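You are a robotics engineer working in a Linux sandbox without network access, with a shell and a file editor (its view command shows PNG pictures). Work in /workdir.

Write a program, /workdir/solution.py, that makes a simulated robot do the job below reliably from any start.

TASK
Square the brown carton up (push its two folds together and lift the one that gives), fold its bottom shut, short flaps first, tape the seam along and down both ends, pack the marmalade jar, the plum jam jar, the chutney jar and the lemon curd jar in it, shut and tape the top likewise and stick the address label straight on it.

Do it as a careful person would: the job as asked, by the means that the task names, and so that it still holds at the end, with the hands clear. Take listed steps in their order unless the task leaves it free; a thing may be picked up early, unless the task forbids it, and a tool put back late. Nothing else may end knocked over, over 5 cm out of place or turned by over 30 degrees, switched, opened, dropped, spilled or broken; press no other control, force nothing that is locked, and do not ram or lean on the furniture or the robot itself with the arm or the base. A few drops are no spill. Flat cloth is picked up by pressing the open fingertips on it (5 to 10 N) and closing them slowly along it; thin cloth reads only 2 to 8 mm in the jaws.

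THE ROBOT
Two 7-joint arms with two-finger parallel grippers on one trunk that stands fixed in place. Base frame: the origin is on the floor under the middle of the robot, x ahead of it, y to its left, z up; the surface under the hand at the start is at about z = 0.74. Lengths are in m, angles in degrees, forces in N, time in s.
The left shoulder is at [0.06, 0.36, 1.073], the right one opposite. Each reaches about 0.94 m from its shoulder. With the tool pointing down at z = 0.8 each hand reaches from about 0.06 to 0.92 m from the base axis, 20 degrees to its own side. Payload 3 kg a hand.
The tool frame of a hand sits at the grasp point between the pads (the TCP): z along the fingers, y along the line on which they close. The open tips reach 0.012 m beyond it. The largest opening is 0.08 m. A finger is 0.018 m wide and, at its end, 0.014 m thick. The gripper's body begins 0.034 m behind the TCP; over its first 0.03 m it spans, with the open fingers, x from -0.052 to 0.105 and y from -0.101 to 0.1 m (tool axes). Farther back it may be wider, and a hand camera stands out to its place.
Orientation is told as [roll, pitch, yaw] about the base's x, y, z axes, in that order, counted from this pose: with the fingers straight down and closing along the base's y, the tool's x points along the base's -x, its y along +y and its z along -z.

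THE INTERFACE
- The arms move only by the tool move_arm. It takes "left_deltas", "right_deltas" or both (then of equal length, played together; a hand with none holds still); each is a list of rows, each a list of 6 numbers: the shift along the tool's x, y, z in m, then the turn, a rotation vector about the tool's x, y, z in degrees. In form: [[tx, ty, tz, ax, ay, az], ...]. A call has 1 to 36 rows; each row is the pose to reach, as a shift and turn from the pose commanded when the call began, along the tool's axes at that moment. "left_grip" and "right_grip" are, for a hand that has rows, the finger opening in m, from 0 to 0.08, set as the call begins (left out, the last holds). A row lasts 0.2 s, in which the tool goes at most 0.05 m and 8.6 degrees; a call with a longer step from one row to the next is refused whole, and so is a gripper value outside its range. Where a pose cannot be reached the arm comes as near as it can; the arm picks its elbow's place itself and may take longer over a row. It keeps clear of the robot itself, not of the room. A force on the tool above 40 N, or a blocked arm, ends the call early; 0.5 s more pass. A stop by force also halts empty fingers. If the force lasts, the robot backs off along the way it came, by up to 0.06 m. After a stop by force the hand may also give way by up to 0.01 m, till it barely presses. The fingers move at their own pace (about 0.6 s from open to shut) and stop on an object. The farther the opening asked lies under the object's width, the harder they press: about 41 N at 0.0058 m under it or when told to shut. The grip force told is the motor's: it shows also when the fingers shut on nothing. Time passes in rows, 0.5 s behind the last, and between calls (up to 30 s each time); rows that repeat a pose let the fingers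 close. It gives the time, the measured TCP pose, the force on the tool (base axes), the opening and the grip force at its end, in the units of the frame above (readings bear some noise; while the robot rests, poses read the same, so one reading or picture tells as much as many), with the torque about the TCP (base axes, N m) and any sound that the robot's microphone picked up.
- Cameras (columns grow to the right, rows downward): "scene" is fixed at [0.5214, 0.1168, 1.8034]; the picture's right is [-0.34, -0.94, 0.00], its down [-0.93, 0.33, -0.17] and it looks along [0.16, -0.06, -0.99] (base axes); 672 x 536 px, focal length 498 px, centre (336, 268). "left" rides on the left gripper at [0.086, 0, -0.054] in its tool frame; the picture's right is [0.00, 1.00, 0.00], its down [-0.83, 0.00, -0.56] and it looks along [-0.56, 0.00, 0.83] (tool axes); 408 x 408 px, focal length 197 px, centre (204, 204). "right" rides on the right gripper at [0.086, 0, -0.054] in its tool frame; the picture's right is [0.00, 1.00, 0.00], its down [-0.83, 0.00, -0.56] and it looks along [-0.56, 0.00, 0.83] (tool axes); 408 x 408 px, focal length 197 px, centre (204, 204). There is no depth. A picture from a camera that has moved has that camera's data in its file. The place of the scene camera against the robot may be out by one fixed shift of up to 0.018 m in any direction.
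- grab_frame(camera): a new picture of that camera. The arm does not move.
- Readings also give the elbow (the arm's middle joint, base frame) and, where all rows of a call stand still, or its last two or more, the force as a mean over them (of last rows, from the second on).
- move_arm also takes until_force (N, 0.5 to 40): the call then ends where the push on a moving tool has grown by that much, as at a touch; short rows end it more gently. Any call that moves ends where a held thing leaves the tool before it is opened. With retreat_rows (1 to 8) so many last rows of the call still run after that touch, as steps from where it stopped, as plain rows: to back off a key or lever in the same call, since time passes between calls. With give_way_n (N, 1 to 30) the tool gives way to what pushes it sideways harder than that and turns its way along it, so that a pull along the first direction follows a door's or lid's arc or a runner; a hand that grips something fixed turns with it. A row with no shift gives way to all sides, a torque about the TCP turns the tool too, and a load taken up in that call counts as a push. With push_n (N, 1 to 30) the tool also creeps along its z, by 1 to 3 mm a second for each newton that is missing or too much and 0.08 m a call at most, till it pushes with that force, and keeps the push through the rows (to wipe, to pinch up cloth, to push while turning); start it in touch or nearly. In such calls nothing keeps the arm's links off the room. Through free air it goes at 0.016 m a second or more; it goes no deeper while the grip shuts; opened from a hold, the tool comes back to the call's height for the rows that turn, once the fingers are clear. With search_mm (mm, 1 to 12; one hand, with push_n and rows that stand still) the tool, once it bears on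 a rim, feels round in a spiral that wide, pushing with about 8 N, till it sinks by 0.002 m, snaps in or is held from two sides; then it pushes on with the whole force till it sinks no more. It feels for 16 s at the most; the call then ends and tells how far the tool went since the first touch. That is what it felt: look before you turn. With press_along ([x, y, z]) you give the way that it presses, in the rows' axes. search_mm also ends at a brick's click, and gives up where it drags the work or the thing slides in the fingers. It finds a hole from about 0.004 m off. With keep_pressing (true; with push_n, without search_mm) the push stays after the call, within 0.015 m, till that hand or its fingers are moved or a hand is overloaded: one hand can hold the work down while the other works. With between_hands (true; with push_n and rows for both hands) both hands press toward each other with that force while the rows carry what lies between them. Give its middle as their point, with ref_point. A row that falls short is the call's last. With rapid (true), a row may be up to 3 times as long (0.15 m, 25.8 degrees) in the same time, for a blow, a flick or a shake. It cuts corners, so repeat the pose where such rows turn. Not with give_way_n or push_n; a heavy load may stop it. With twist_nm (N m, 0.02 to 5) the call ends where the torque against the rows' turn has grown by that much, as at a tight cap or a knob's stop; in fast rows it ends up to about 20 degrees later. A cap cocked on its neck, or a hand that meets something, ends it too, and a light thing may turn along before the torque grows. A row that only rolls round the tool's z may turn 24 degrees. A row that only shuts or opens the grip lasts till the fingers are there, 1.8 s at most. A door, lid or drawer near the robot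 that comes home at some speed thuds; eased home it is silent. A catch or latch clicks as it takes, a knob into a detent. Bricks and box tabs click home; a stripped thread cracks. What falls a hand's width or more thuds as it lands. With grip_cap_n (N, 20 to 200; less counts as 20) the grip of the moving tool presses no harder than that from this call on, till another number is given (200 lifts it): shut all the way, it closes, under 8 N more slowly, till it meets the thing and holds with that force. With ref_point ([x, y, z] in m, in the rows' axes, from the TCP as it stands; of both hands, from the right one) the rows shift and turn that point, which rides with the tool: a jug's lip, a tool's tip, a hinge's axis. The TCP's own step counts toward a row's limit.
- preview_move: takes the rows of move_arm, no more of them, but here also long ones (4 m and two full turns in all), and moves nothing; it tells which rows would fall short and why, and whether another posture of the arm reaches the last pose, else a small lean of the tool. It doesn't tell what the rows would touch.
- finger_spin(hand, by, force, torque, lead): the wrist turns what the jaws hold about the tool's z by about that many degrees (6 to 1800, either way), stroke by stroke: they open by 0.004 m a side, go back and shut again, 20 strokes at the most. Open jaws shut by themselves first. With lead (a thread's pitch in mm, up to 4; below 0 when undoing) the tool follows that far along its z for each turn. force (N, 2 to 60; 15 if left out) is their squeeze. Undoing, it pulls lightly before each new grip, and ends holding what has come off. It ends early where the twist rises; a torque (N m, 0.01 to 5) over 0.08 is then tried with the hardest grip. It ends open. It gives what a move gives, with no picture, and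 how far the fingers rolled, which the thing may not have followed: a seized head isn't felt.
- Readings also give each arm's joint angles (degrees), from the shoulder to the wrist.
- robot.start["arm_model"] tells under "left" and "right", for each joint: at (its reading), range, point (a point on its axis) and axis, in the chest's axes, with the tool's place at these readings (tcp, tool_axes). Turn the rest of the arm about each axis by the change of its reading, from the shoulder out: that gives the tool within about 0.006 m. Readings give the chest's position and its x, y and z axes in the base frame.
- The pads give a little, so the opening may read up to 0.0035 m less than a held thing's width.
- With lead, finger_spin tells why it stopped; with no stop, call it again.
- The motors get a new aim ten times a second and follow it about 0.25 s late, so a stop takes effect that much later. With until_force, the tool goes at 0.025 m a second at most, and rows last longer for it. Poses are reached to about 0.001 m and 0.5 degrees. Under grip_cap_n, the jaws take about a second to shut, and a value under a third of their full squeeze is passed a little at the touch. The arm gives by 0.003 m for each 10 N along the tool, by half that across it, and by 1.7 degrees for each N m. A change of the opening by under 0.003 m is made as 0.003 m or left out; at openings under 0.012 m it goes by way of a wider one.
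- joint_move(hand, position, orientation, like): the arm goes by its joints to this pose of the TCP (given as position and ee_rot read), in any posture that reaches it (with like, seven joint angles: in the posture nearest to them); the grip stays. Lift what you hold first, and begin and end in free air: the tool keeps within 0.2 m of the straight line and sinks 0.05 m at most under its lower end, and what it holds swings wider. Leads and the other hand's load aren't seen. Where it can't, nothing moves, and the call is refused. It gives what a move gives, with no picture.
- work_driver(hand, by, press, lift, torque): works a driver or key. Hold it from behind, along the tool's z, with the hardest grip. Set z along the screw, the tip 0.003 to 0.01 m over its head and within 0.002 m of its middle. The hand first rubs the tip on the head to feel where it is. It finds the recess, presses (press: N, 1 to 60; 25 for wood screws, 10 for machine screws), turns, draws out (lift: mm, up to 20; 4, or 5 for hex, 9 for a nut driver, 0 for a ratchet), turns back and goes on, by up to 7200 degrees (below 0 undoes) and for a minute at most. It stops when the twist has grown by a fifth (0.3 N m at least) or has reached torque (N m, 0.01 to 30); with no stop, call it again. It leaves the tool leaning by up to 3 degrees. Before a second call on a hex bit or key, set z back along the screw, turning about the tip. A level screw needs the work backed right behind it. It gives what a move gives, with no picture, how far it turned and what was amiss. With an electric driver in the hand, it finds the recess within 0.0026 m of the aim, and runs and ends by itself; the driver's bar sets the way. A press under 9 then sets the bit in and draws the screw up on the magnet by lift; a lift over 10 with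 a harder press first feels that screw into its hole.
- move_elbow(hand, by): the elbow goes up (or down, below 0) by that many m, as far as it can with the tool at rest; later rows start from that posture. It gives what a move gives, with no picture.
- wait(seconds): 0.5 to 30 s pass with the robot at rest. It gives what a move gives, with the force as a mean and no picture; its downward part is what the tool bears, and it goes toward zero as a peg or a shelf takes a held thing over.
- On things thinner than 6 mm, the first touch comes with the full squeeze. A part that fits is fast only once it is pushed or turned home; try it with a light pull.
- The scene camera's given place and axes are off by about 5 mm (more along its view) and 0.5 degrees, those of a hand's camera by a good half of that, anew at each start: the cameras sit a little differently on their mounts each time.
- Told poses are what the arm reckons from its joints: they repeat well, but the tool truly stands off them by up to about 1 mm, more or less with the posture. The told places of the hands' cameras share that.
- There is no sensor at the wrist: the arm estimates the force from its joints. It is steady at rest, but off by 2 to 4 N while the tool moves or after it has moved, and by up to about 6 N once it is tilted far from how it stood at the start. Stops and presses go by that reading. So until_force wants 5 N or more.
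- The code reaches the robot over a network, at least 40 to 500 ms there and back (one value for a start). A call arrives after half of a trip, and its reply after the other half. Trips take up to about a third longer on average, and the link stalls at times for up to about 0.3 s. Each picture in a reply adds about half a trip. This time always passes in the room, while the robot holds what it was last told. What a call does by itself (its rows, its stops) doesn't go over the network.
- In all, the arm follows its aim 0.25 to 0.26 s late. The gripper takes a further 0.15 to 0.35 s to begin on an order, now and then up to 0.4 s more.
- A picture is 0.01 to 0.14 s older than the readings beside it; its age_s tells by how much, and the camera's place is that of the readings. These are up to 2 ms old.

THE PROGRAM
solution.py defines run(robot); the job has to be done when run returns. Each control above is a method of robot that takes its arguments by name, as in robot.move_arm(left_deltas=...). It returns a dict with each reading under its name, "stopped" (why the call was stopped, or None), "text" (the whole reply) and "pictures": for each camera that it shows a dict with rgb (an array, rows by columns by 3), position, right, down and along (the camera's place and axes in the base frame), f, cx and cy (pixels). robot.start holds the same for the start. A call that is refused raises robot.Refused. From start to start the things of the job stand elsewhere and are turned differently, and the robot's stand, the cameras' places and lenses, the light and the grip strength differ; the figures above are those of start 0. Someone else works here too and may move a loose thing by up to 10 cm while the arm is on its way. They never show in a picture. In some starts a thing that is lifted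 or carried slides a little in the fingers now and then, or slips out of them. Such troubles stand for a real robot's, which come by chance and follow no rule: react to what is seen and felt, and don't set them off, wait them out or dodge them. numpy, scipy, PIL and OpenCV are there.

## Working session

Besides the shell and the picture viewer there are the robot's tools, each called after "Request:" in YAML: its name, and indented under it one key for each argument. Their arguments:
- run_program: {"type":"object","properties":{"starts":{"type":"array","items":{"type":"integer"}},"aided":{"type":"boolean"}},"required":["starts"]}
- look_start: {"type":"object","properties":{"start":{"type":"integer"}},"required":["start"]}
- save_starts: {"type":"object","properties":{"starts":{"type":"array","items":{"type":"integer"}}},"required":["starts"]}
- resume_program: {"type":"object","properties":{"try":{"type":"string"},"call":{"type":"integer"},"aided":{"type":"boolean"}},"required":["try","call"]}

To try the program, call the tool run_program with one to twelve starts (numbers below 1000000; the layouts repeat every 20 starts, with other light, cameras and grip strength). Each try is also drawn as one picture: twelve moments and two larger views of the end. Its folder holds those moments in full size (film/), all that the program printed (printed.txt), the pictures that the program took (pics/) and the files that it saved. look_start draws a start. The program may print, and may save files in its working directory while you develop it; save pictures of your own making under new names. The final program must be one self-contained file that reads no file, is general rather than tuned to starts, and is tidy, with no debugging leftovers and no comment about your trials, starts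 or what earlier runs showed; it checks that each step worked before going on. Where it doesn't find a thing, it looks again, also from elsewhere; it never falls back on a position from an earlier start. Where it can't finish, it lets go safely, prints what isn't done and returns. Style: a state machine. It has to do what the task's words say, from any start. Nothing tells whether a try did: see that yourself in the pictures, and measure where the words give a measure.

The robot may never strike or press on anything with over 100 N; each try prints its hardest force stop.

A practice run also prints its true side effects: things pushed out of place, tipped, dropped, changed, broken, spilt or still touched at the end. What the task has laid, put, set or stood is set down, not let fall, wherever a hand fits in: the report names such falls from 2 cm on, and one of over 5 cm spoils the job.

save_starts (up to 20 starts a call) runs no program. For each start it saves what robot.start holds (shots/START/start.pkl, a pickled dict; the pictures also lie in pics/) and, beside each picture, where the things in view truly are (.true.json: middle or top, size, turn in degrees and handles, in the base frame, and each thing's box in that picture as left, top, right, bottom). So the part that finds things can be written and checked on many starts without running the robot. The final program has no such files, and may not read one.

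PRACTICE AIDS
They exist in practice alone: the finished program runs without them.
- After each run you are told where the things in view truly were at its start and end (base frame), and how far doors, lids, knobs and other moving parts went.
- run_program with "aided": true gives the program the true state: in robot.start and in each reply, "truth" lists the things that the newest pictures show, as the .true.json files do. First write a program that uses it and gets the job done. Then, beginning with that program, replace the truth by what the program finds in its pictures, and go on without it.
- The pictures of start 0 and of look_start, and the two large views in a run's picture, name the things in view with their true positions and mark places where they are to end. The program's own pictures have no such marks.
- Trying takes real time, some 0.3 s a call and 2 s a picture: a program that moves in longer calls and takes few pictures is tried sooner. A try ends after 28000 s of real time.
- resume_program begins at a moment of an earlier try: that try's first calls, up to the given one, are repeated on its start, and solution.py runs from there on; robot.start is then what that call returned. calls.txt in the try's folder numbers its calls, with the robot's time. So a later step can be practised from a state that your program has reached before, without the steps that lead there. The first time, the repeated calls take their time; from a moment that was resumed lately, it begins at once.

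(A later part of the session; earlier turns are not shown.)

```bash
cd /workdir; cat x0.py; cat x.py; cat mk.py
```

```text
"""experiment from a fresh start, after the survey: x0.py < body"""
import sys
from dev import *
body=''.join('        '+l for l in sys.stdin)
solution('''
def run(robot):
    def experiment(job):
        arms=job.arms; spy=job.robot; say=spy.say
%s
        raise _Halt('experiment')
    Job.experiment=experiment
    real=Job.survey
    def survey(job): real(job); return 'experiment'
    Job.survey=survey
    _drive(robot)
'''%body)
"""experiment: x.py 'run_start' call  < body (has job, arms, spy)"""
import sys
from dev import *
body=''.join('        '+l for l in sys.stdin)
solution('''
def run(robot):
    def experiment(job):
        arms=job.arms; spy=job.robot; say=spy.say
%s
        raise _Halt('experiment')
    state=_pk.load(open('/workdir/runs/%s/state_%03d.pkl','rb'))['state']
    Job.experiment=experiment
    _drive(robot,resume=(%r,%d),first='experiment')
'''%(body,sys.argv[1],int(sys.argv[2]),sys.argv[1],int(sys.argv[2])))
import sys
from dev import *
solution('def run(robot): _drive(robot%s)\n'%(''.join(','+a for a in sys.argv[1:])))
```

```bash
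cd /workdir && cat src/h_job.py
```

```text
# ---------------------------------------------------------------- the job

STATIONS = [(vec(.38, .2, 1.2), vec(.38, -.32, 1.2)), (vec(.55, .2, 1.15), vec(.55, -.32, 1.15)),
            (vec(.33, .1, 1.1), vec(.33, -.42, 1.1))]
STAGES = ('square the carton up', 'fold and tape its bottom', 'pack the jars', 'shut and tape its top', 'stick the label on')
MOST_TRIES = 10


class Job:
    """A state machine. Each state is a method that returns the next one's name.

    A state that moves the carton leaves guesses of how it may now lie or stand. The state 'inspect' looks,
    finds which came true and chooses from that what to do next, so a step that failed is done again.
    """

    def __init__(self, robot):
        self.robot = robot
        self.arms = Arms(robot)
        self.first_view = robot.start['pictures']['right'], self.arms.pose('right')
        self.cameras = {}
        self.room = self.carton = self.goal = None
        self.guesses = []
        self.history = []
        self.stage = 0
        self.loads = {}
        self.has_label = False
        self.droop = USUAL_DROOP
        self.gun_home = None
        self.free_slots = list(SLOTS)

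    def run(self):
        state = 'survey'
        while state != 'done':
            self.history.append((state, self.stage))
            if state != 'inspect' and self.tries(state) > MOST_TRIES or self.tries('recover') > MOST_TRIES:
                return self.give_up()
            try:
                state = getattr(self, state)()
            except (Setback, self.robot.Refused) as trouble:
                print(f'{state}: {trouble}')
                state = 'recover'
        print('The carton is packed, taped and labelled.')

    def tries(self, state):
        return self.history.count((state, self.stage))

    def expect(self, **changes):
        """Notes what the carton should come to; it may also stay as it is."""
        self.guesses = [replace(self.carton, **changes), self.carton]

    # ------------------------------------------------------------ looking

    def look(self, hand):
        shot, tool = self.robot.grab_frame(camera=hand)['pictures'][hand], self.arms.pose(hand)
        if hand not in self.cameras:
            self.cameras[hand] = calibration(shot, tool)
        return Picture(shot, tool, self.arms.gap(hand), *self.cameras[hand])

    def overview(self, hand):
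        """A picture of one side of the table, from another place after each setback."""
        station = STATIONS[self.tries('recover') % len(STATIONS)][HANDS.index(hand)]
        self.arms.travel(**{hand: (station, down())}, grips=(OPEN, OPEN))
        return self.look(hand)

    def home_in(self, hand, name, place, hover, find):
        """Hovers over a thing till it shows where it is expected, and gives that place."""
        for _ in range(4):
            self.arms.travel(**{hand: hover(place)}, grips=(OPEN, OPEN))
            seen = find(self.look(hand), place) or find(self.overview(hand), place)
            if not seen:
                break
            if seen.distance(place) < .012:
                return seen
            place = seen
        raise Setback(f'the {name} is not to be found')

    def survey(self):
        left, right = (self.overview(hand) for hand in HANDS)
        flat = best_of(locate([right], Carton(Place()).shape, Place(x, -.22, -90), .11, 180) for x in (.42, .64))
        gun = locate([right], GUN, Place(.55, -.52), .25, 60)
        tray = locate([left], TRAY, Place(.5, .15), .25, 45)
        label = locate([left], LABEL, Place(.68, .12), .22, 45)
        findings = ('carton', flat, .09), ('tape gun', gun, .25), ('tray', tray, .2), ('label', label, .18)
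        for name, (_, quality), least in findings:
            if quality < least:
                raise Setback(f'the {name} is not to be seen')
        edge = table_edge([left, right])
        leaflet, quality = locate([right, Picture(*self.first_view, OPEN, *self.cameras['right'])],
                                  LEAFLET, Place(.75, -.22), .2, 25)
        self.room = Room(edge, leaflet if quality > .2 else Place(edge + .44, flat[0].y), tray[0], label[0],
                         Gun(gun[0].x, gun[0].y, gun[0].yaw), {})
        lids = [locate([left], LID, spot, .005, 0)[0]
                for spot in spots(left, LID, tray[0], .2, len(LID_TINT), [self.room.feeder])]
        self.room.jars = name_jars(left, [Jar(lid.x, lid.y) for lid in lids], list(LID_TINT))
        self.guesses = [Carton(flat[0])]
        return 'inspect'

    def find_carton(self, hands):
        """Looks at the carton from beyond its ends and takes the guess that came true. Gives the pictures."""
        height = max(guess.rim + .19 if guess.standing else TABLE + .33 for guess in self.guesses)
        views = dict(zip(HANDS, end_views(self.guesses[0].place, height + .04 * (self.tries('recover') % 2))))
        views = {hand: views[hand] for hand in hands}
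        for hand in views:
            if self.arms.winding(hand) > 90:
                self.arms.park(hand)
        self.arms.travel(**views, grips=(OPEN, OPEN))
        pictures = {hand: self.look(hand) for hand in views}
        for reach, swing in ((.03, 20), (.15, 60)):
            carton, quality = recognise(list(pictures.values()), self.guesses, reach, swing)
            if quality > .08:
                self.carton, self.guesses = carton, [carton]
                return pictures
        raise Setback('the carton is not to be seen')

    def inspect(self):
        """Sees how the carton is, and so what is to be done next."""
        pictures = self.find_carton([hand for hand in HANDS if hand not in self.loads])
        if not self.carton.standing:
            return self.next_while_lying()
        if self.carton.sealed and self.free_slots:
            return self.next_while_packing(list(pictures.values()))
        return self.next_while_shutting(pictures) if self.stage < 4 else self.next_while_labelling(pictures)

    def at_site(self, work, state):
        """The state, or first a shove to a place that suits it better."""
        shoves = [done for done, _ in self.history[-6:] if done == 'shove']
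        self.goal = self.room.better_site(self.carton, work) if len(shoves) < 3 else None
        return 'shove' if self.goal else state

    def next_while_lying(self):
        if self.carton.skew > 15:
            return 'stand' if self.carton.skew > 45 else 'square'
        at_best = replace(self.carton, place=self.room.site(self.carton, at_flat_site))
        if self.room.strain(at_best, at_flat_site) > 12 and not self.gun_home:
            return 'make_room'
        return self.at_site(at_flat_site, 'square')

    def next_while_packing(self, pictures):
        carton, self.stage = self.carton, 2
        if max(carton.flaps[:2]) > -45:
            return 'spread_long'
        if max(carton.flaps[2:]) > -45:
            return 'spread_short'
        self.free_slots = [slot for slot in SLOTS if locate(pictures, LID, carton.place.shifted(*slot), .01, 0)[1] < .1]
        return 'pack' if self.free_slots else 'inspect'

    def next_while_shutting(self, pictures):
        carton = self.carton
        long, short = carton.flaps[:2], carton.flaps[2:]
        self.stage = max(self.stage, 3 if carton.sealed else 1)
        if carton.tape:
            doubted = pictures if self.tries('lay_tape') < 5 else {}
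            bare = [side for hand, side in zip(HANDS, SIDES)
                    if side not in carton.tape or hand in doubted and not taped(pictures[hand], carton, side)]
            if bare:
                self.carton = replace(carton, tape=tuple(side for side in SIDES if side not in bare))
                return self.at_site(at_tape_site, 'hold_down') if 1 in bare else 'turn_round'
        elif min(long) > (70 if carton.sealed else 33):
            return 'hold_down'
        if self.loads:
            return 'return_gun'
        if carton.tape:
            if self.gun_home and self.tries('tidy_gun') < 2:
                return 'tidy_gun'
            return self.next_while_labelling(pictures) if carton.sealed else self.at_site(at_tumble_site, 'tumble')
        if max(long) < 15 and np.mean(short) < (48 if carton.sealed else 80) and self.tries('fold_short') < 3:
            return 'fold_short'
        return 'shut_top' if carton.sealed else 'fold_long'

    def next_while_labelling(self, pictures):
        self.stage = 4
        spot = label_spot(self.carton)
        place, quality = locate(list(pictures.values()), label_shape(self.carton.rim + .002), spot, .03, 25)
        if quality < .2:
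            return self.at_site(at_label_site, 'take_label')
        if abs(place.yaw - spot.yaw) > 5:
            print('The label is not straight.')
        self.arms.park(*HANDS)
        return 'done'

    # ------------------------------------------------------------ turning the carton

    def shove(self, half_turn=False):
        """Slides the carton to the goal with an open hand on it. Circling lets it turn with the hand."""
        arms, start, goal = self.arms, self.carton.place, self.goal
        swing = 1.04 * (goal.yaw + 180 * half_turn - start.yaw)
        laps = max(2, round(abs(swing) / 25))
        top = .014 + (self.carton.rim if self.carton.standing else TABLE + 2 * CARD + WIDTH * sind(self.carton.skew))
        beyond = max(overreach('left', (end.at(z=top), down())) for end in (start, goal))
        far = beyond > (.05 if not self.carton.standing else 0) and not (self.loads or half_turn)
        hand, other, yaw = ('right', 'left', 60) if far else ('left', 'right', -90)
        off_middle = 0 if far or self.carton.standing else -beyond

        def pose(share, z):
            radius = .014 * min(1, 1.5 * laps * share, 1.5 * laps * (1 - share))
            return (start.toward(goal, share).at(off_middle, z=z) + radius * heading(360 * laps * share),
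                    down(yaw + swing * (share - .5)))
        self.expect(place=goal, tape=tuple(-side if half_turn else side for side in self.carton.tape))
        arms.travel(**{hand: pose(0, top + .12), other: None if self.loads else PARKED[other]}, grips=(OPEN, OPEN))
        arms.go(hand, pose(0, top + .02))
        arms.go(hand, pose(0, top + .005), step=.006)
        arms.touch(hand, -UP, .015, step=.002)
        arms.press(hand, 12)
        arms.press(hand, 12, *(pose(share, arms.aim[hand][0][2]) for share in np.linspace(0, 1, 9 * laps + 1)[1:]))
        arms.let_up(hand, .08)
        return 'inspect'

    def turn_round(self):
        self.goal = self.room.site(self.carton, at_tape_site)
        return self.shove(half_turn=True)

    def square(self):
        """Pushes the folds together, lifting the right one, and folds the tube over so that it stays open."""
        arms, carton = self.arms, self.carton
        place = carton.place
        arms.travel(*beside_folds(carton, -.008, .15, .15), (0, 0))
        seen = fit_carton([self.look(hand) for hand in HANDS], carton, .12, 30)
        if seen.place.distance(place) > .01 or abs(seen.place.yaw - place.yaw) > 4:
            self.guesses = [seen, carton]
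            return 'inspect'
        goal = self.room.site(replace(carton, skew=60), at_lying_site)
        self.expect(place=goal, skew=60)
        arms.both(beside_folds(carton, -.008, .025, .03))
        arms.both(beside_folds(carton, -.008, .003, .009), step=.008)
        arms.both(beside_folds(carton, .005, .003, .009), beside_folds(carton, .005, .006, .028),
                  beside_folds(carton, .009, .006, .028), step=.004)
        opening = [on_folds(place.toward(goal, np.interp(skew, [50, 120], [0, 1])), skew,
                            np.interp(skew, [8, 25, 60, 76, 120], [1, 2, 4, 8, 28]),
                            np.interp(skew, [8, 20, 40, 80], [.018, .012, .008, .004]))
                   for skew in (*range(10, 20, 2), *range(20, 35, 3), *range(36, 121, 4)) if skew > carton.skew + 3]
        easing = [on_folds(goal, skew, np.interp(skew, [55, 76, 120], [1, 6, 28]), 0) for skew in range(116, 54, -4)]
        arms.both(*opening, *easing, step=.02, twist=6)
        loose = [moved(pose, side * goal.u * .02) for side, pose in zip(SIDES, easing[-1])]
        arms.both(raised(loose, .02), [above(loose[0], .24), above(loose[1], .14)])
        return 'inspect'

    def stand(self):
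        """Tips the lying carton up by its upper flap, so that its open end points up."""
        arms, carton = self.arms, self.carton
        goal = self.room.site(replace(carton, standing=True), at_bench)
        self.expect(place=goal, standing=True)
        arms.travel(above(before_tipping(carton), .14), PARKED['right'], (OPEN, OPEN))
        with suppress(OutOfReach):
            arms.go('left', before_tipping(carton))
        arms.go('left', tipping(carton, goal, 0), step=.02)
        if not .001 < arms.grip('left', 0, rows=5) < .01:
            raise Setback('the flap is not between the fingers')
        arms.go('left', *(tipping(carton, goal, angle) for angle in np.linspace(0, 90, 19)[1:]))
        arms.grip('left', .04)
        arms.go('left', backed(arms.aim['left'], .1))
        arms.park('left')
        return 'inspect'

    def tumble(self):
        """Rolls the taped carton onto its side between the fingertips."""
        arms, start = self.arms, self.carton.place
        lying = Carton(start, sealed=True, skew=90)
        goal = self.room.site(lying, at_lying_site)
        self.guesses = [replace(lying, place=goal), self.carton]
        arms.travel(*[(start.at(side * .22, z=self.carton.rim + .14), down(start.yaw + 90)) for side in SIDES], (0, 0))
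        arms.both(tumbling(start, 0, .02, .06))
        arms.both(tumbling(start, 0, .015), step=.015)
        arms.both(tumbling(start, 0, -.004), step=.005)
        arms.both(*(tumbling(start.toward(goal, angle / 90), angle, -.004, .01) for angle in range(0, 91, 10)), step=.02)
        arms.both(tumbling(goal, 90, -.004), tumbling(goal, 90, .015), step=.005)
        arms.both(tumbling(goal, 90, .04, .14))
        arms.park(*HANDS)
        return 'inspect'

    # ------------------------------------------------------------ flaps

    def fold(self, poses, start, end, opening=lambda angle: 0):
        """Brings both hands down outside two flaps, folds them in and lets them go."""
        outside = poses(self.carton, start, STAND_OFF)
        self.arms.travel(*raised(outside, .12), [opening(start)] * 2)
        self.arms.both(outside)
        for grip, angles in groupby(sweep(start, end), opening):
            self.arms.both(*(poses(self.carton, angle) for angle in angles), grip=grip, step=.015)
        self.arms.both(*(poses(self.carton, angle) for angle in sweep(end, 30, 20)))
        self.arms.both(raised(poses(self.carton, 30), .11))
        return 'inspect'

    def fold_short(self):
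        """Folds the short flaps in as far as there is room, since they spring back."""
        end, rest = (120, 54) if self.carton.sealed else (168, 98)
        self.expect(skew=90, flaps=(*self.carton.flaps[:2], rest, rest))
< truncated lines 289-323 >
...ar, STAND_OFF)[0], holding_short(carton, .07)))
            arms.go('right', holding_short(carton, -.017), step=.015)
        else:
            arms.go('left', poses(near, STAND_OFF)[0])
        arms.go('left', *(poses(angle)[0] for angle in sweep(near, 45)), step=.02)
        arms.go('right', holding_short(carton, .1))
        arms.go('right', above(poses(far, STAND_OFF)[1], .09), poses(far, STAND_OFF)[1], grip=0)
        arms.go('right', *(poses(angle)[1] for angle in sweep(far, 45)), step=.02)
        arms.both(*(poses(angle) for angle in sweep(52, 88)), step=.015)
        arms.press('right', 12)
        arms.go('left', poses(60)[0], poses(30)[0], above(poses(15)[0], .05))
        arms.go('left', above(straddling_near(carton, 10), .06), straddling_near(carton, 10), grip=STRADDLE)
        arms.go('left', *(straddling_near(carton, angle) for angle in sweep(20, 86)), step=.015)
        arms.press('left', 18, keep_pressing=True)
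        arms.let_up('right', .03)
        arms.go('right', moved(arms.aim['right'], .12 * (UP + carton.place.u)))
        return 'take_gun'

    def hold_down(self):
        """Presses both long flaps shut with the left hand and keeps them so."""
        arms, carton = self.arms, self.carton
        arms.travel(straddling(carton, .12), None if self.loads else PARKED['right'], (.07, None))
        arms.go('left', straddling(carton, .065))
        arms.go('left', straddling(carton, .025), step=.012)
        arms.go('left', straddling(carton, .002), step=.006, grip=.05)
        arms.press('left', 18, keep_pressing=True)
        return 'lay_tape' if self.loads else 'take_gun'

    # ------------------------------------------------------------ tape

    def sight_gun(self):
        gun = self.room.gun = self.home_in('right', 'tape gun', self.room.gun, over_gun, find_gun)
        self.gun_home = self.gun_home or gun
        return gun

    def grip_handle(self, pose):
        """Takes the gun's handle in a light grip, in which it can swing."""
        self.arms.venture('right', pose, grip=.06)
        if not .017 < self.arms.grip('right', 0, rows=6, grip_cap_n=20) < .028:
            raise Setback('the handle is not between the fingers')

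    def right_gun(self, gun):
        """Lets a gun that lies askew hang from the end of its handle, and lays it down the right way up."""
        arms, yaw = self.arms, wrap(gun.yaw, 180)
        arms.travel(right=above(at_gun_tail(gun, yaw), .12))
        self.grip_handle(at_gun_tail(gun, yaw))
        arms.go('right', above(at_gun_tail(gun, yaw), .4), step=.02)
        goal = self.room.gun = Gun(self.gun_home.x, self.gun_home.y - .03, 50)
        yaw = goal.yaw - 180 * ((abs(gun.yaw - yaw) > 90) != gun.flipped)
        point, axes = above(at_gun_tail(goal, yaw, 80), .16)
        arms.travel(right=(point, turn(goal.w, 2 * SWING_OVER) @ axes))
        arms.go('right', (arms.aim['right'][0], axes), above(at_gun_tail(goal, yaw, 80), .02))
        arms.go('right', *(at_gun_tail(goal, yaw, angle) for angle in sweep(75, 0, 3)))
        arms.grip('right', .06)
        arms.go('right', above(arms.aim['right'], .2))

    def take_gun(self):
        """Lifts the gun so that it droops till its handle rests against the hand, and then grips it hard."""
        arms, gun = self.arms, self.sight_gun()
        if gun.askew:
            self.right_gun(gun)
            gun = self.sight_gun()
        if gun.askew:
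            raise Setback('the gun still lies askew')
        arms.travel(right=over_gun(gun))
        self.grip_handle(gun_at_rest(gun))
        self.droop = USUAL_DROOP
        self.loads['right'] = gun_at_rest(self.gun_home)
        arms.go('right', *[above(gun_at_rest(gun), .11)] * 3, step=.02)
        arms.go('right', above(gun_at_rest(gun), .3), grip=0, grip_cap_n=200)
        return 'lay_tape'

    def held_carton(self):
        """The carton as the left camera sees it from close by, while that hand holds it shut."""
        shut, picture = replace(self.carton, flaps=(90, 90, 90, 90)), self.look('left')
        place, score = candidates([picture], shut.shape, shut.place, .024, 6, .0015, BROAD)[0]
        if score < .2 * agreement([picture], shut.shape, place)[1]:
            raise Setback('the carton is not under the left hand')
        return replace(self.carton, place=place) if place.distance(shut.place) > .005 else self.carton

    def lay_tape(self):
        """Rolls tape from just left of the seam's middle to the right end, and down that end."""
        arms = self.arms
        carton = self.carton = self.held_carton()

        def roller(u, z, pitch=GUN_PITCH):
            return taping(carton, u, z, pitch, self.droop)
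        arms.go('right', roller(.25, .1), roller(.1, .07), step=FAST)
        self.centre_gun()
        arms.go('right', roller(-.02, .028), step=.007)
        if not arms.touch('right', -UP, .028):
            raise Setback('the roller does not meet the top')
        self.expect(flaps=(90, 90, 90, 90), tape=tuple({*carton.tape, 1}))
        z = (arms.aim['right'][0] - roller(0, 0)[0])[2] - .004
        arms.go('right', roller(-.02, z), roller(-.02, z), roller(.097, z), step=.008)
        arms.go('right', roller(.105, .03), roller(.136, .02, 25), roller(.136, -.002, 12), step=.012, twist=6)
        if not arms.touch('right', -carton.place.u, .034):
            raise Setback('the roller does not meet the end wall')
        u = (arms.aim['right'][0] - roller(0, 0, 12)[0]) @ carton.place.u - .005
        arms.go('right', roller(u, -.002, 12), roller(u, -.002, 12), roller(u, -.05, 12), step=.005)
        arms.go('right', roller(.14, -.05, 12), roller(.22, -.02, 35), roller(.28, .06), twist=6)
        arms.let_up('left', .08)
        return 'inspect'

    def centre_gun(self):
        """Brings the roller over the seam. The left camera sees from its tape how far the gun has drooped."""
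        place = self.carton.place
        for _ in range(6):
            self.arms.go('right', taping(self.carton, -.02, .04, GUN_PITCH, self.droop))
            face = [place.at(-.032, 0, self.carton.rim + z) for z in np.arange(.034, .06, .002)]
            offset, clearness = band(self.look('left'), 'tape', face, place.w, TAPE_WIDTH)
            if clearness > .5 and abs(offset) < .004:
                return
            error = math.degrees(offset / (GUN_ROLLER - GUN_HANDLE)[0]) if clearness > .5 else 11
            self.droop = (self.droop - error + 8) % 52 - 8
        raise Setback('the gun does not come over the seam')

    def tidy_gun(self):
        """Brings a gun that has slipped out of the hand back to its place."""
        self.take_gun()
        return 'return_gun'

    def make_room(self):
        """Sets the gun a little aside for a while, because the flat carton is hemmed in."""
        self.take_gun()
        self.room.gun = replace(self.gun_home, y=self.gun_home.y - .05)
        self.loads['right'] = gun_at_rest(self.room.gun)
        self.put_back('right')
        return 'inspect'

    def return_gun(self):
        self.put_back('right')
        self.room.gun, self.gun_home = self.gun_home, None
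        return 'inspect'

    def put_back(self, hand):
        """Sets what a hand holds down where it was taken from. If that is blocked, the next try is farther out."""
        arms, pose = self.arms, self.loads[hand]
        self.loads[hand] = moved(pose, .025 * unit((pose[0] - self.carton.top) * (1, 1, 0)))
        arms.travel(**{hand: above(pose, .27)})
        arms.go(hand, above(pose, .11))
        arms.go(hand, above(pose, .01), step=.012)
        arms.touch(hand, -UP, .013, step=.002)
        arms.grip(hand, .06)
        del self.loads[hand]
        arms.go(hand, above(pose, .2))
        arms.park(hand)

    # ------------------------------------------------------------ jars

    def sight_jar(self):
        """Hovers over the next jar, taking those that stand first. Gives its name and where it is."""
        room, place = self.room, self.carton.place
        if not room.jars:
            raise Setback('a jar is missing from the carton')
        name = min(room.jars, key=lambda name: room.jars[name].lying)
        taboo = room.blocks(name) + [Block(place, END, WIDTH / 2, 1), Block(Place(), room.edge, 2, 1)]

        def hover(jar):
            return jar.at(z=.91), down(place.yaw + 90)
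        self.arms.travel(above(hover(room.jars[name]), .09), PARKED['right'])
        room.jars[name] = self.home_in('left', name + ' jar', room.jars[name], hover,
                                       lambda picture, near: find_jar(picture, near, taboo))
        return name, room.jars[name]

    def lift_jar(self, pose, opening):
        arms = self.arms
        arms.travel(above(pose, .12))
        arms.go('left', above(pose, .035), grip=opening)
        arms.venture('left', pose)
        if not .041 < arms.grip('left', 0) < .058:
            raise Setback('the jar is not between the fingers')
        self.loads['left'] = pose
        arms.go('left', above(pose, .05), above(pose, .16))

    def lower_jar(self, pose, opening):
        arms = self.arms
        arms.travel(above(pose, .145))
        arms.go('left', above(pose, .05))
        arms.go('left', above(pose, .01), step=.012)
        arms.touch('left', -UP, .016, step=.002)
        arms.grip('left', opening)
        del self.loads['left']
        arms.go('left', backed(arms.aim['left'], .04), above(backed(arms.aim['left'], .04), .11))

    def pack(self):
        """Takes the next jar by its lid and lowers it into a free slot till the hand meets the rim."""
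        carton = self.carton
        name, jar = self.sight_jar()
        if jar.lying:
            return 'right_jar' if all(other.lying for other in self.room.jars.values()) else 'pack'
        yaw = carton.place.yaw + 90
        self.lift_jar(self.room.way_to_jar(name, carton, yaw + 45 * wrap(self.tries('recover'), 3)), .068)
        self.lower_jar((carton.place.at(*self.free_slots[0], carton.rim - .031), down(yaw)), .056)
        del self.room.jars[name]
        return 'inspect'

    def right_jar(self):
        """Stands a fallen jar up. It is first carried by its ends to where there is room, and turned to suit."""
        name, jar = self.sight_jar()
        if not jar.lying:
            return 'pack'
        spot = self.room.jars[name] = self.room.free_spot(name)
        askew = wrap(jar.yaw - spot.yaw, 180)
        jar, swing = replace(jar, yaw=spot.yaw + askew), -askew
        if jar.distance(spot) < .03 and abs(askew) < 20:
            self.arms.travel(across_jar(jar, .14))
            if shows_lid(self.look('left'), jar):
                self.lift_jar(across_jar(jar), OPEN)
                self.lower_jar(righting_jar(spot), OPEN)
                self.arms.park('left')
                return 'pack'
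            swing += math.copysign(180, askew)
        yaw = jar.yaw - 180 - math.copysign(90, askew)
        self.lift_jar((jar.at(z=JAR_AXIS + .02), down(yaw)), OPEN)
        self.lower_jar((spot.at(z=JAR_AXIS + .02), down(yaw + swing)), OPEN)
        return 'right_jar'

    # ------------------------------------------------------------ label

    def take_label(self):
        """Pinches the label's free end and peels it off the feeder."""
        arms = self.arms

        def find(picture, near):
            place, quality = locate([picture], LABEL, near, .12, 30)
            return place if quality > .27 else None
        arms.park(*HANDS)
        label = self.room.label = self.home_in('left', 'label', self.room.label,
                                               lambda place: (place.at(-.03, z=.98), down(place.yaw)), find)
        pinch = backed(pinching(label.at(.023 - LABEL_LENGTH / 2, z=LABEL_HEIGHT), label.yaw), .012)
        arms.go('left', above(backed(pinch, .06), .1), backed(pinch, .04), grip=.04)
        arms.go('left', pinch, above(pinch, .014), step=.012)
        self.has_label = True
        arms.grip('left', 0)
        arms.go('left', above(backed(pinch, .03), .032), step=.008)
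        arms.go('left', above(backed(pinch, .06), .088), pinching(label.at(-.1, z=1.03), label.yaw, 20), step=.02)
        if arms.gap('left') == 0 and find(self.look('left'), label):
            self.has_label = False
            raise Setback('the label is still on the feeder')
        return 'stick_label'

    def stick_label(self):
        """Lays the label from its far end on, which the right hand pins while the left one lets go."""
        self.find_carton(['right'])
        arms, carton = self.arms, self.carton
        u = carton.place.u
        arms.travel(lowering_label(carton, .18), dabbing(carton, .13, 0, .1), (None, 0))
        arms.go('left', lowering_label(carton, .12))
        self.has_label = False
        arms.go('left', lowering_label(carton, .088), step=.015)
        arms.go('left', *(lowering_label(carton, height) for height in (.07, .05, .03)), step=.006)
        self.dab(.04, 0)
        arms.grip('left', .012, rows=3)
        arms.go('left', moved(arms.aim['left'], UP * .008 - u * .02), moved(arms.aim['left'], UP * .03 - u * .05), step=.006)
        arms.go('left', moved(arms.aim['left'], UP * .12 - u * .08))
        for spot in ((0, 0), (-.04, -.018), (-.04, .018)):
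            arms.go('right', above(arms.aim['right'], .015))
            self.dab(*spot)
        arms.go('right', above(arms.aim['right'], .1))
        return 'inspect'

    def dab(self, u, w):
        self.arms.go('right', dabbing(self.carton, u, w, .015))
        if not self.arms.touch('right', -UP, .025):
            raise Setback('the fingers do not meet the top')

    # ------------------------------------------------------------ trouble

    def recover(self):
        """Frees the hands, so that a fresh look can tell how to go on."""
        arms = self.arms
        arms.accept(*HANDS)
        self.loads = {hand: pose for hand, pose in self.loads.items() if arms.grip(hand, 0) > .012}
        for hand in reversed(HANDS):
            with suppress(OutOfReach):
                if hand not in self.loads and not (hand == 'left' and self.has_label):
                    arms.grip(hand, min(OPEN, arms.gap(hand) + .012), rows=2)
                    arms.go(hand, backed(arms.aim[hand], .03), step=.01)
            with suppress(OutOfReach):
                arms.go(hand, above(arms.aim[hand], max(.02, 1.06 - arms.aim[hand][0][2])))
        for hand in list(self.loads):
            self.put_back(hand)
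        arms.park(*HANDS)
        return 'stick_label' if self.has_label else 'inspect' if self.guesses else 'survey'

    def give_up(self):
        with suppress(Setback, self.robot.Refused):
            self.recover()
            if self.has_label:
                self.arms.go('left', pinching(self.room.label.at(-.1, z=LABEL_HEIGHT + .09), self.room.label.yaw))
                self.arms.grip('left', OPEN)
                self.arms.park('left')
        print('Not done:', ', '.join(STAGES[self.stage:]))


def run(robot):
    Job(robot).run()
```

```bash
cd /workdir && cat src/e_arms.py; cat spy.py
```

```text
# ---------------------------------------------------------------- the two arms

SHOULDER = {'left': vec(.06, .36, 1.073), 'right': vec(.06, -.36, 1.073)}
PARKED = {'left': (vec(.45, .15, 1.1), down()), 'right': (vec(.48, -.55, 1.1), down())}
WRIST_MIDDLE = {'left': -60, 'right': 40}
FAST, CAREFUL = .045, .025
EASY_POSTURE = [10, -5, 5, 125, 0, 60, 15]
EASY_REACH, LEAST_REACH = .77, {'left': .38, 'right': .3}


def wrist_from_shoulder(hand, pose):
    return backed(pose, .21)[0] - SHOULDER[hand]


def overreach(hand, pose):
    """By how much a pose lies farther off than the arm goes with ease."""
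    return max(0, np.linalg.norm(wrist_from_shoulder(hand, pose)) - EASY_REACH)


def facing(hand, axes):
    """The yaw of a tool, counted within the turn that this hand's wrist has."""
    _, _, z, w = Rotation.from_matrix(axes @ DOWNWARD).as_quat()
    return WRIST_MIDDLE[hand] + wrap(2 * math.degrees(math.atan2(z, w)) - WRIST_MIDDLE[hand])


class Arms:
    """Moves the hands through poses given in the base frame. A pose is (position, axes)."""

    def __init__(self, robot):
        self.robot = robot
        self.reading = robot.start
        self.aim = {hand: self.pose(hand) for hand in HANDS}

    def pose(self, hand):
        axes = Rotation.from_euler('xyz', self.reading[hand + '_ee_rot'], degrees=True).as_matrix() @ DOWNWARD
        return vec(*self.reading[hand + '_position']), axes

    def gap(self, hand):
        return self.reading[hand + '_finger_gap']

    def accept(self, *hands):
        """Go on from where the hands have come to."""
        for hand in hands:
            self.aim[hand] = self.pose(hand)

    def divide(self, paths, step, twist):
        """Cuts the paths into rows, so that the hands pass their n-th poses together."""
        rows = {hand: [] for hand in paths}
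        last = {hand: self.aim[hand] for hand in paths}
        for leg in range(max(map(len, paths.values()))):
            goal = {hand: path[min(leg, len(path) - 1)] for hand, path in paths.items()}
            count = math.ceil(max(max(np.linalg.norm(goal[hand][0] - last[hand][0]) / step,
                                      angle_between(last[hand][1], goal[hand][1]) / twist, .1) for hand in paths))
            for hand in paths:
                (start, axes), (end, final) = last[hand], goal[hand]
                rows[hand] += [(start + (end - start) * share, between(axes, final, share))
                               for share in np.arange(1, count + 1) / count]
            last = goal
        return rows

    def move(self, paths, grips=None, step=CAREFUL, twist=8, **options):
        """Follows the paths. Returns True if a touch that was asked for ended the move."""
        rows = self.divide(paths, step, twist)
        grips = {hand + '_grip': float(gap) for hand, gap in (grips or {}).items() if gap is not None}
        for first in range(0, len(next(iter(rows.values()))), 36):
            batch = {hand: poses[first:first + 36] for hand, poses in rows.items()}
            deltas = {hand + '_deltas': [self.delta(hand, pose) for pose in poses] for hand, poses in batch.items()}
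            self.reading = self.robot.move_arm(**deltas, **grips, **options)
            grips = {}
            if self.reading['stopped']:
                self.accept(*HANDS)
                if 'until_force' in options:
                    return True
                raise Setback(self.reading['stopped'])
            for hand, poses in batch.items():
                self.aim[hand] = poses[-1]
                if 'push_n' in options:
                    self.accept(hand)
                elif any(key.startswith(hand + ' hand out of reach') for key in self.reading):
                    self.accept(hand)
                    (place, axes), (wanted, final) = self.aim[hand], poses[-1]
                    if np.linalg.norm(place - wanted) > .005 or angle_between(axes, final) > 3:
                        raise OutOfReach(f'the {hand} hand cannot reach {np.round(wanted, 2)}')
        return False

    def delta(self, hand, pose):
        start, axes = self.aim[hand]
        return [*(axes.T @ (pose[0] - start)).tolist(),
                *Rotation.from_matrix(axes.T @ pose[1]).as_rotvec(degrees=True).tolist()]

    def go(self, hand, *poses, grip=None, **options):
        return self.move({hand: poses}, {hand: grip}, **options)

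    def both(self, *pairs, grip=None, **options):
        self.move(dict(zip(HANDS, zip(*pairs))), dict.fromkeys(HANDS, grip), **options)

    def travel(self, left=None, right=None, grips=(None, None)):
        """Goes through free air, as far as each arm reaches and turning its wrist the way round that it can."""
        paths = {}
        for hand, goal in zip(HANDS, (left, right)):
            if goal is not None:
                inward = -unit(wrist_from_shoulder(hand, goal) * (1, 1, 0))
                start, goal = self.aim[hand], moved(goal, overreach(hand, goal) * inward)
                yaws = [facing(hand, axes) for _, axes in (start, goal)]
                halfway = down(np.mean(yaws)) if np.ptp(yaws) > 120 else between(start[1], goal[1], .5)
                paths[hand] = [((start[0] + goal[0]) / 2, halfway), goal]
        self.move(paths, {hand: gap for hand, gap in zip(HANDS, grips) if hand in paths}, step=FAST)

    def winding(self, hand):
        """How far an arm is twisted about its upper arm or forearm."""
        return np.abs(self.reading[hand + '_joint angles'])[[2, 4]].max()

    def park(self, *hands):
        """Takes the hands aside and unwinds their arms."""
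        with suppress(OutOfReach):
            self.travel(**{hand: PARKED[hand] for hand in hands})
        for hand in hands:
            if self.winding(hand) > 25 or np.linalg.norm(self.aim[hand][0] - PARKED[hand][0]) > .01:
                self.reading = self.robot.joint_move(hand=hand, position=PARKED[hand][0].tolist(),
                                                     orientation=[0, 0, 0], like=EASY_POSTURE)
                self.accept(hand)

    def grip(self, hand, gap, rows=4, **options):
        self.go(hand, *[self.aim[hand]] * rows, grip=gap, **options)
        return self.gap(hand)

    def press(self, hand, force, *poses, **options):
        """Bears down with a force, on the spot or along a path."""
        downward = (self.aim[hand][1].T @ -UP).tolist()
        self.go(hand, *(poses or [self.aim[hand]] * 4), push_n=force, press_along=downward, **options)

    def let_up(self, hand, height):
        """Ends a press. The arm gave way under it, so its aim is read anew once it rests in the air."""
        self.go(hand, *[above(self.aim[hand], height)] * 4)
        self.accept(hand)

    def venture(self, hand, *poses, grip=None):
        """Goes slowly, where something may be in the way."""
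        if self.go(hand, *poses, grip=grip, step=.01, until_force=12):
            raise Setback(f'the {hand} hand meets something')

    def touch(self, hand, direction, travel, step=.003):
        """Feels its way along a direction. Returns True at a touch."""
        return self.go(hand, moved(self.aim[hand], direction * travel), step=step, until_force=5)


# ==== development harness (not part of the program)
import pickle as _pk, traceback as _tb, time as _time
def _true(T):
    """what the truth list says of the carton"""
    o={}
    for k in('bottom','top'):
        P=[T.get('brown carton %s %s flap'%(s,k)) for s in('front','back','left','right')]
        for a,b in((0,1),(2,3)):
            if P[a] and P[b] and 'pivot' in P[a]:
                o.setdefault(k+'_c',np.round((np.array(P[a]['pivot'])+P[b]['pivot'])/2,4).tolist())
        for p in P[:2]:
            if p and 'axis' in p: o['yaw']=round(wrap(math.degrees(math.atan2(p['axis'][1],p['axis'][0]))+90,180)-90,1)
        o[k]=[p and round(p['now']) for p in P]
    for n,s in(('left wall',0),('right wall',0),('back wall',1)):
        if 'brown carton '+n in T: v=T['brown carton '+n]['now']; o['skew']=round(180-v if s else v)
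    return o
class _Spy:
    def __init__(s,r,n=0):
        s.r=r; s.start=r.start; s.Refused=r.Refused; s.log=[]; s.last=r.start; s.T={}; s.tag=''; s.n=n; s.out=open('trace.txt','w',buffering=1)
    def say(s,*a): print(*a,file=s.out)
    def __getattr__(s,k):
        f=getattr(s.r,k)
        def g(**a):
            try: x=f(**a)
            except s.r.Refused as e: s.say('  REFUSED',k,e); raise
            s.n+=1
            if k!='preview_move' and k!='grab_frame':
                s.last=x; s.T={}
                hs=[h for h in('left','right') if h+'_deltas' in a or a.get('hand')==h]
                s.say('   %d t%.1f %s'%(s.n,x['t'],k[0]),*['%s %s F%s g%.4f q%s'%(h[0].upper(),np.round(x[h+'_position'],3).tolist(),x[h+'_ft_force'],x[h+'_finger_gap'],[round(q) for q in x[h+'_joint angles']]) for h in hs],
                      *[l for l in x['text'].split('\n') if 'heard' in l or 'out of reach' in l],('STOP '+x['stopped'][:200]) if x['stopped'] else '')
            if k=='grab_frame':
                T={t['name']:t for t in x.get('truth') or []}; s.T.update(T); h=a['camera']
                s.log.append(dict(cam=h,t=s.last['t'],truth=T,tag=s.tag,n=s.n,shot=dict(x['pictures'][h]),reading={q:v for q,v in s.last.items() if q.startswith(('left_','right_'))},
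                                  guesses=[(g.place.x,g.place.y,g.place.yaw,g.standing,g.sealed,g.skew,g.flaps,g.tape) for g in s.job.guesses]))
                _pk.dump(s.log[-1],open('shot_%03d.pkl'%s.n,'wb'))
            return x
        return g
def _plain(v):
    if isinstance(v,Carton): return ('Carton',[_plain(getattr(v,k)) for k in('place','standing','sealed','skew','flaps','tape')])
    if isinstance(v,Jar): return ('Jar',[v.x,v.y,v.yaw,v.lying])
    if isinstance(v,Gun): return ('Gun',[v.x,v.y,v.yaw,v.flipped])
    if isinstance(v,Place): return ('Place',[v.x,v.y,v.yaw])
    if isinstance(v,Room): return ('Room',[_plain(getattr(v,k)) for k in('edge','leaflet','tray','label','gun','jars')])
    if isinstance(v,dict): return ('dict',{k:_plain(x) for k,x in v.items()})
    if isinstance(v,list): return ('list',[_plain(x) for x in v])
    return ('raw',v)
def _rich(p):
    k,v=p
    if k=='Place': return Place(*v)
    if k=='Jar': return Jar(*v)
    if k=='Gun': return Gun(*v)
    if k in('Carton','Room'): return globals()[k](*map(_rich,v))
    if k=='dict': return {a:_rich(x) for a,x in v.items()}
    return [_rich(x) for x in v] if k=='list' else v
def _show(c): return '(%.4f %.4f %.1f) %s%s skew %.0f flaps %s'%(c.place.x,c.place.y,c.place.yaw,'standing' if c.standing else 'lying',' sealed' if c.sealed else '',c.skew,np.round(c.flaps).astype(int).tolist()+['T']*bool(c.tape)+list(c.tape))
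class _Halt(Exception): pass
def _drive(robot,resume=None,until=None,setbacks=3,first=None):
    snap=resume and _pk.load(open('/workdir/runs/%s/state_%03d.pkl'%resume,'rb'))
    spy=_Spy(robot,resume[1] if resume else 0)
    if snap: spy.start=dict(snap['reading'],pictures={'right':None}); spy.last=snap['reading']
    job=spy.job=Job(spy)
    if snap:
        vars(job).update(_rich(snap['job'])); job.arms.aim=snap['aim']; job.history.pop()
        if job.room: job.room.jars={k:v if isinstance(v,Jar) else Jar(v.x,v.y) for k,v in job.room.jars.items()}
        if job.room and not isinstance(job.room.gun,Gun): job.room.gun=Gun(job.room.gun.x,job.room.gun.y,job.room.gun.yaw)
        if job.gun_home and not isinstance(job.gun_home,Gun): job.gun_home=Gun(job.gun_home.x,job.gun_home.y,job.gun_home.yaw)
        first=[first or snap['state']]; real=job.survey
        job.survey=lambda:first.pop() if first else real()
    G=globals()
    def logged(name,show):
        f=G[name]
        def g(*a,**k):
            t=_time.time(); r=f(*a,**k); spy.say('  .',name,show(r,*a),'%.1fs'%(_time.time()-t)); return r
        G[name]=g
    logged('recognise',lambda r,*a:'%s q%.3f\n       true %s'%(_show(r[0]),r[1],_true(spy.T)))
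    _loc=G['locate']; _ja=G['jar_at']
    logged('locate',lambda r,*a:'(%.4f %.4f %.1f) q%.2f'%(r[0].x,r[0].y,r[0].yaw,r[1]))
    def jar_at(*a):
        l=G['locate']; G['locate']=_loc
        try: r=_ja(*a)
        finally: G['locate']=l
        if r[1]>.19: spy.say('  . locate (%.4f %.4f %.1f) q%.2f %s'%(r[0].x,r[0].y,r[0].yaw,r[1],'LYING'*r[0].lying))
        return r
    G['jar_at']=jar_at; logged('shows_lid',lambda r,*a:r)
    logged('find_gun',lambda r,*a:r)
    logged('band',lambda r,*a:np.round(r,4)); logged('taped',lambda r,*a:(a[2],r))
    depth=[0]; _hc=job.held_carton
    def hc(): r=_hc(); spy.say('  . held',_show(r),_true(spy.T).get('top_c')); return r
    job.held_carton=hc
    def watch(name):
        f=getattr(job,name)
        def g(*a,**kw):
            if not depth[0]:
                spy.tag=name; spy.say('== %s call %d t%.0f'%(name,spy.n,spy.last['t']))
                _pk.dump(dict(state=name,aim=job.arms.aim,reading={k:v for k,v in job.arms.reading.items() if k not in('pictures','truth')},
                              job=_plain({k:v for k,v in vars(job).items() if k not in('robot','arms','first_view') and not callable(v)})),open('state_%03d.pkl'%spy.n,'wb'))
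                if until and until(name,job) or name=='recover' and sum(h[0]=='recover' for h in job.history)>setbacks: raise _Halt(name)
            depth[0]+=1
            try: return f(*a,**kw)
            except Setback as e: spy.say('  SETBACK',e); raise
            finally: depth[0]-=1
        setattr(job,name,g)
    for name in 'survey inspect shove turn_round square stand tumble fold_short fold_long spread_long spread_short shut_top hold_down take_gun lay_tape tidy_gun make_room return_gun pack right_jar right_gun take_label stick_label recover'.split():
        if not(snap and name=='survey') and hasattr(job,name): watch(name)
    try: job.run()
    except _Halt as e: print('halted at',e,'call',spy.n)
    except Exception: spy.say(_tb.format_exc()); print(_tb.format_exc()[-600:])
    print(' '.join(h[0] for h in job.history if h[0]!='inspect'))
```

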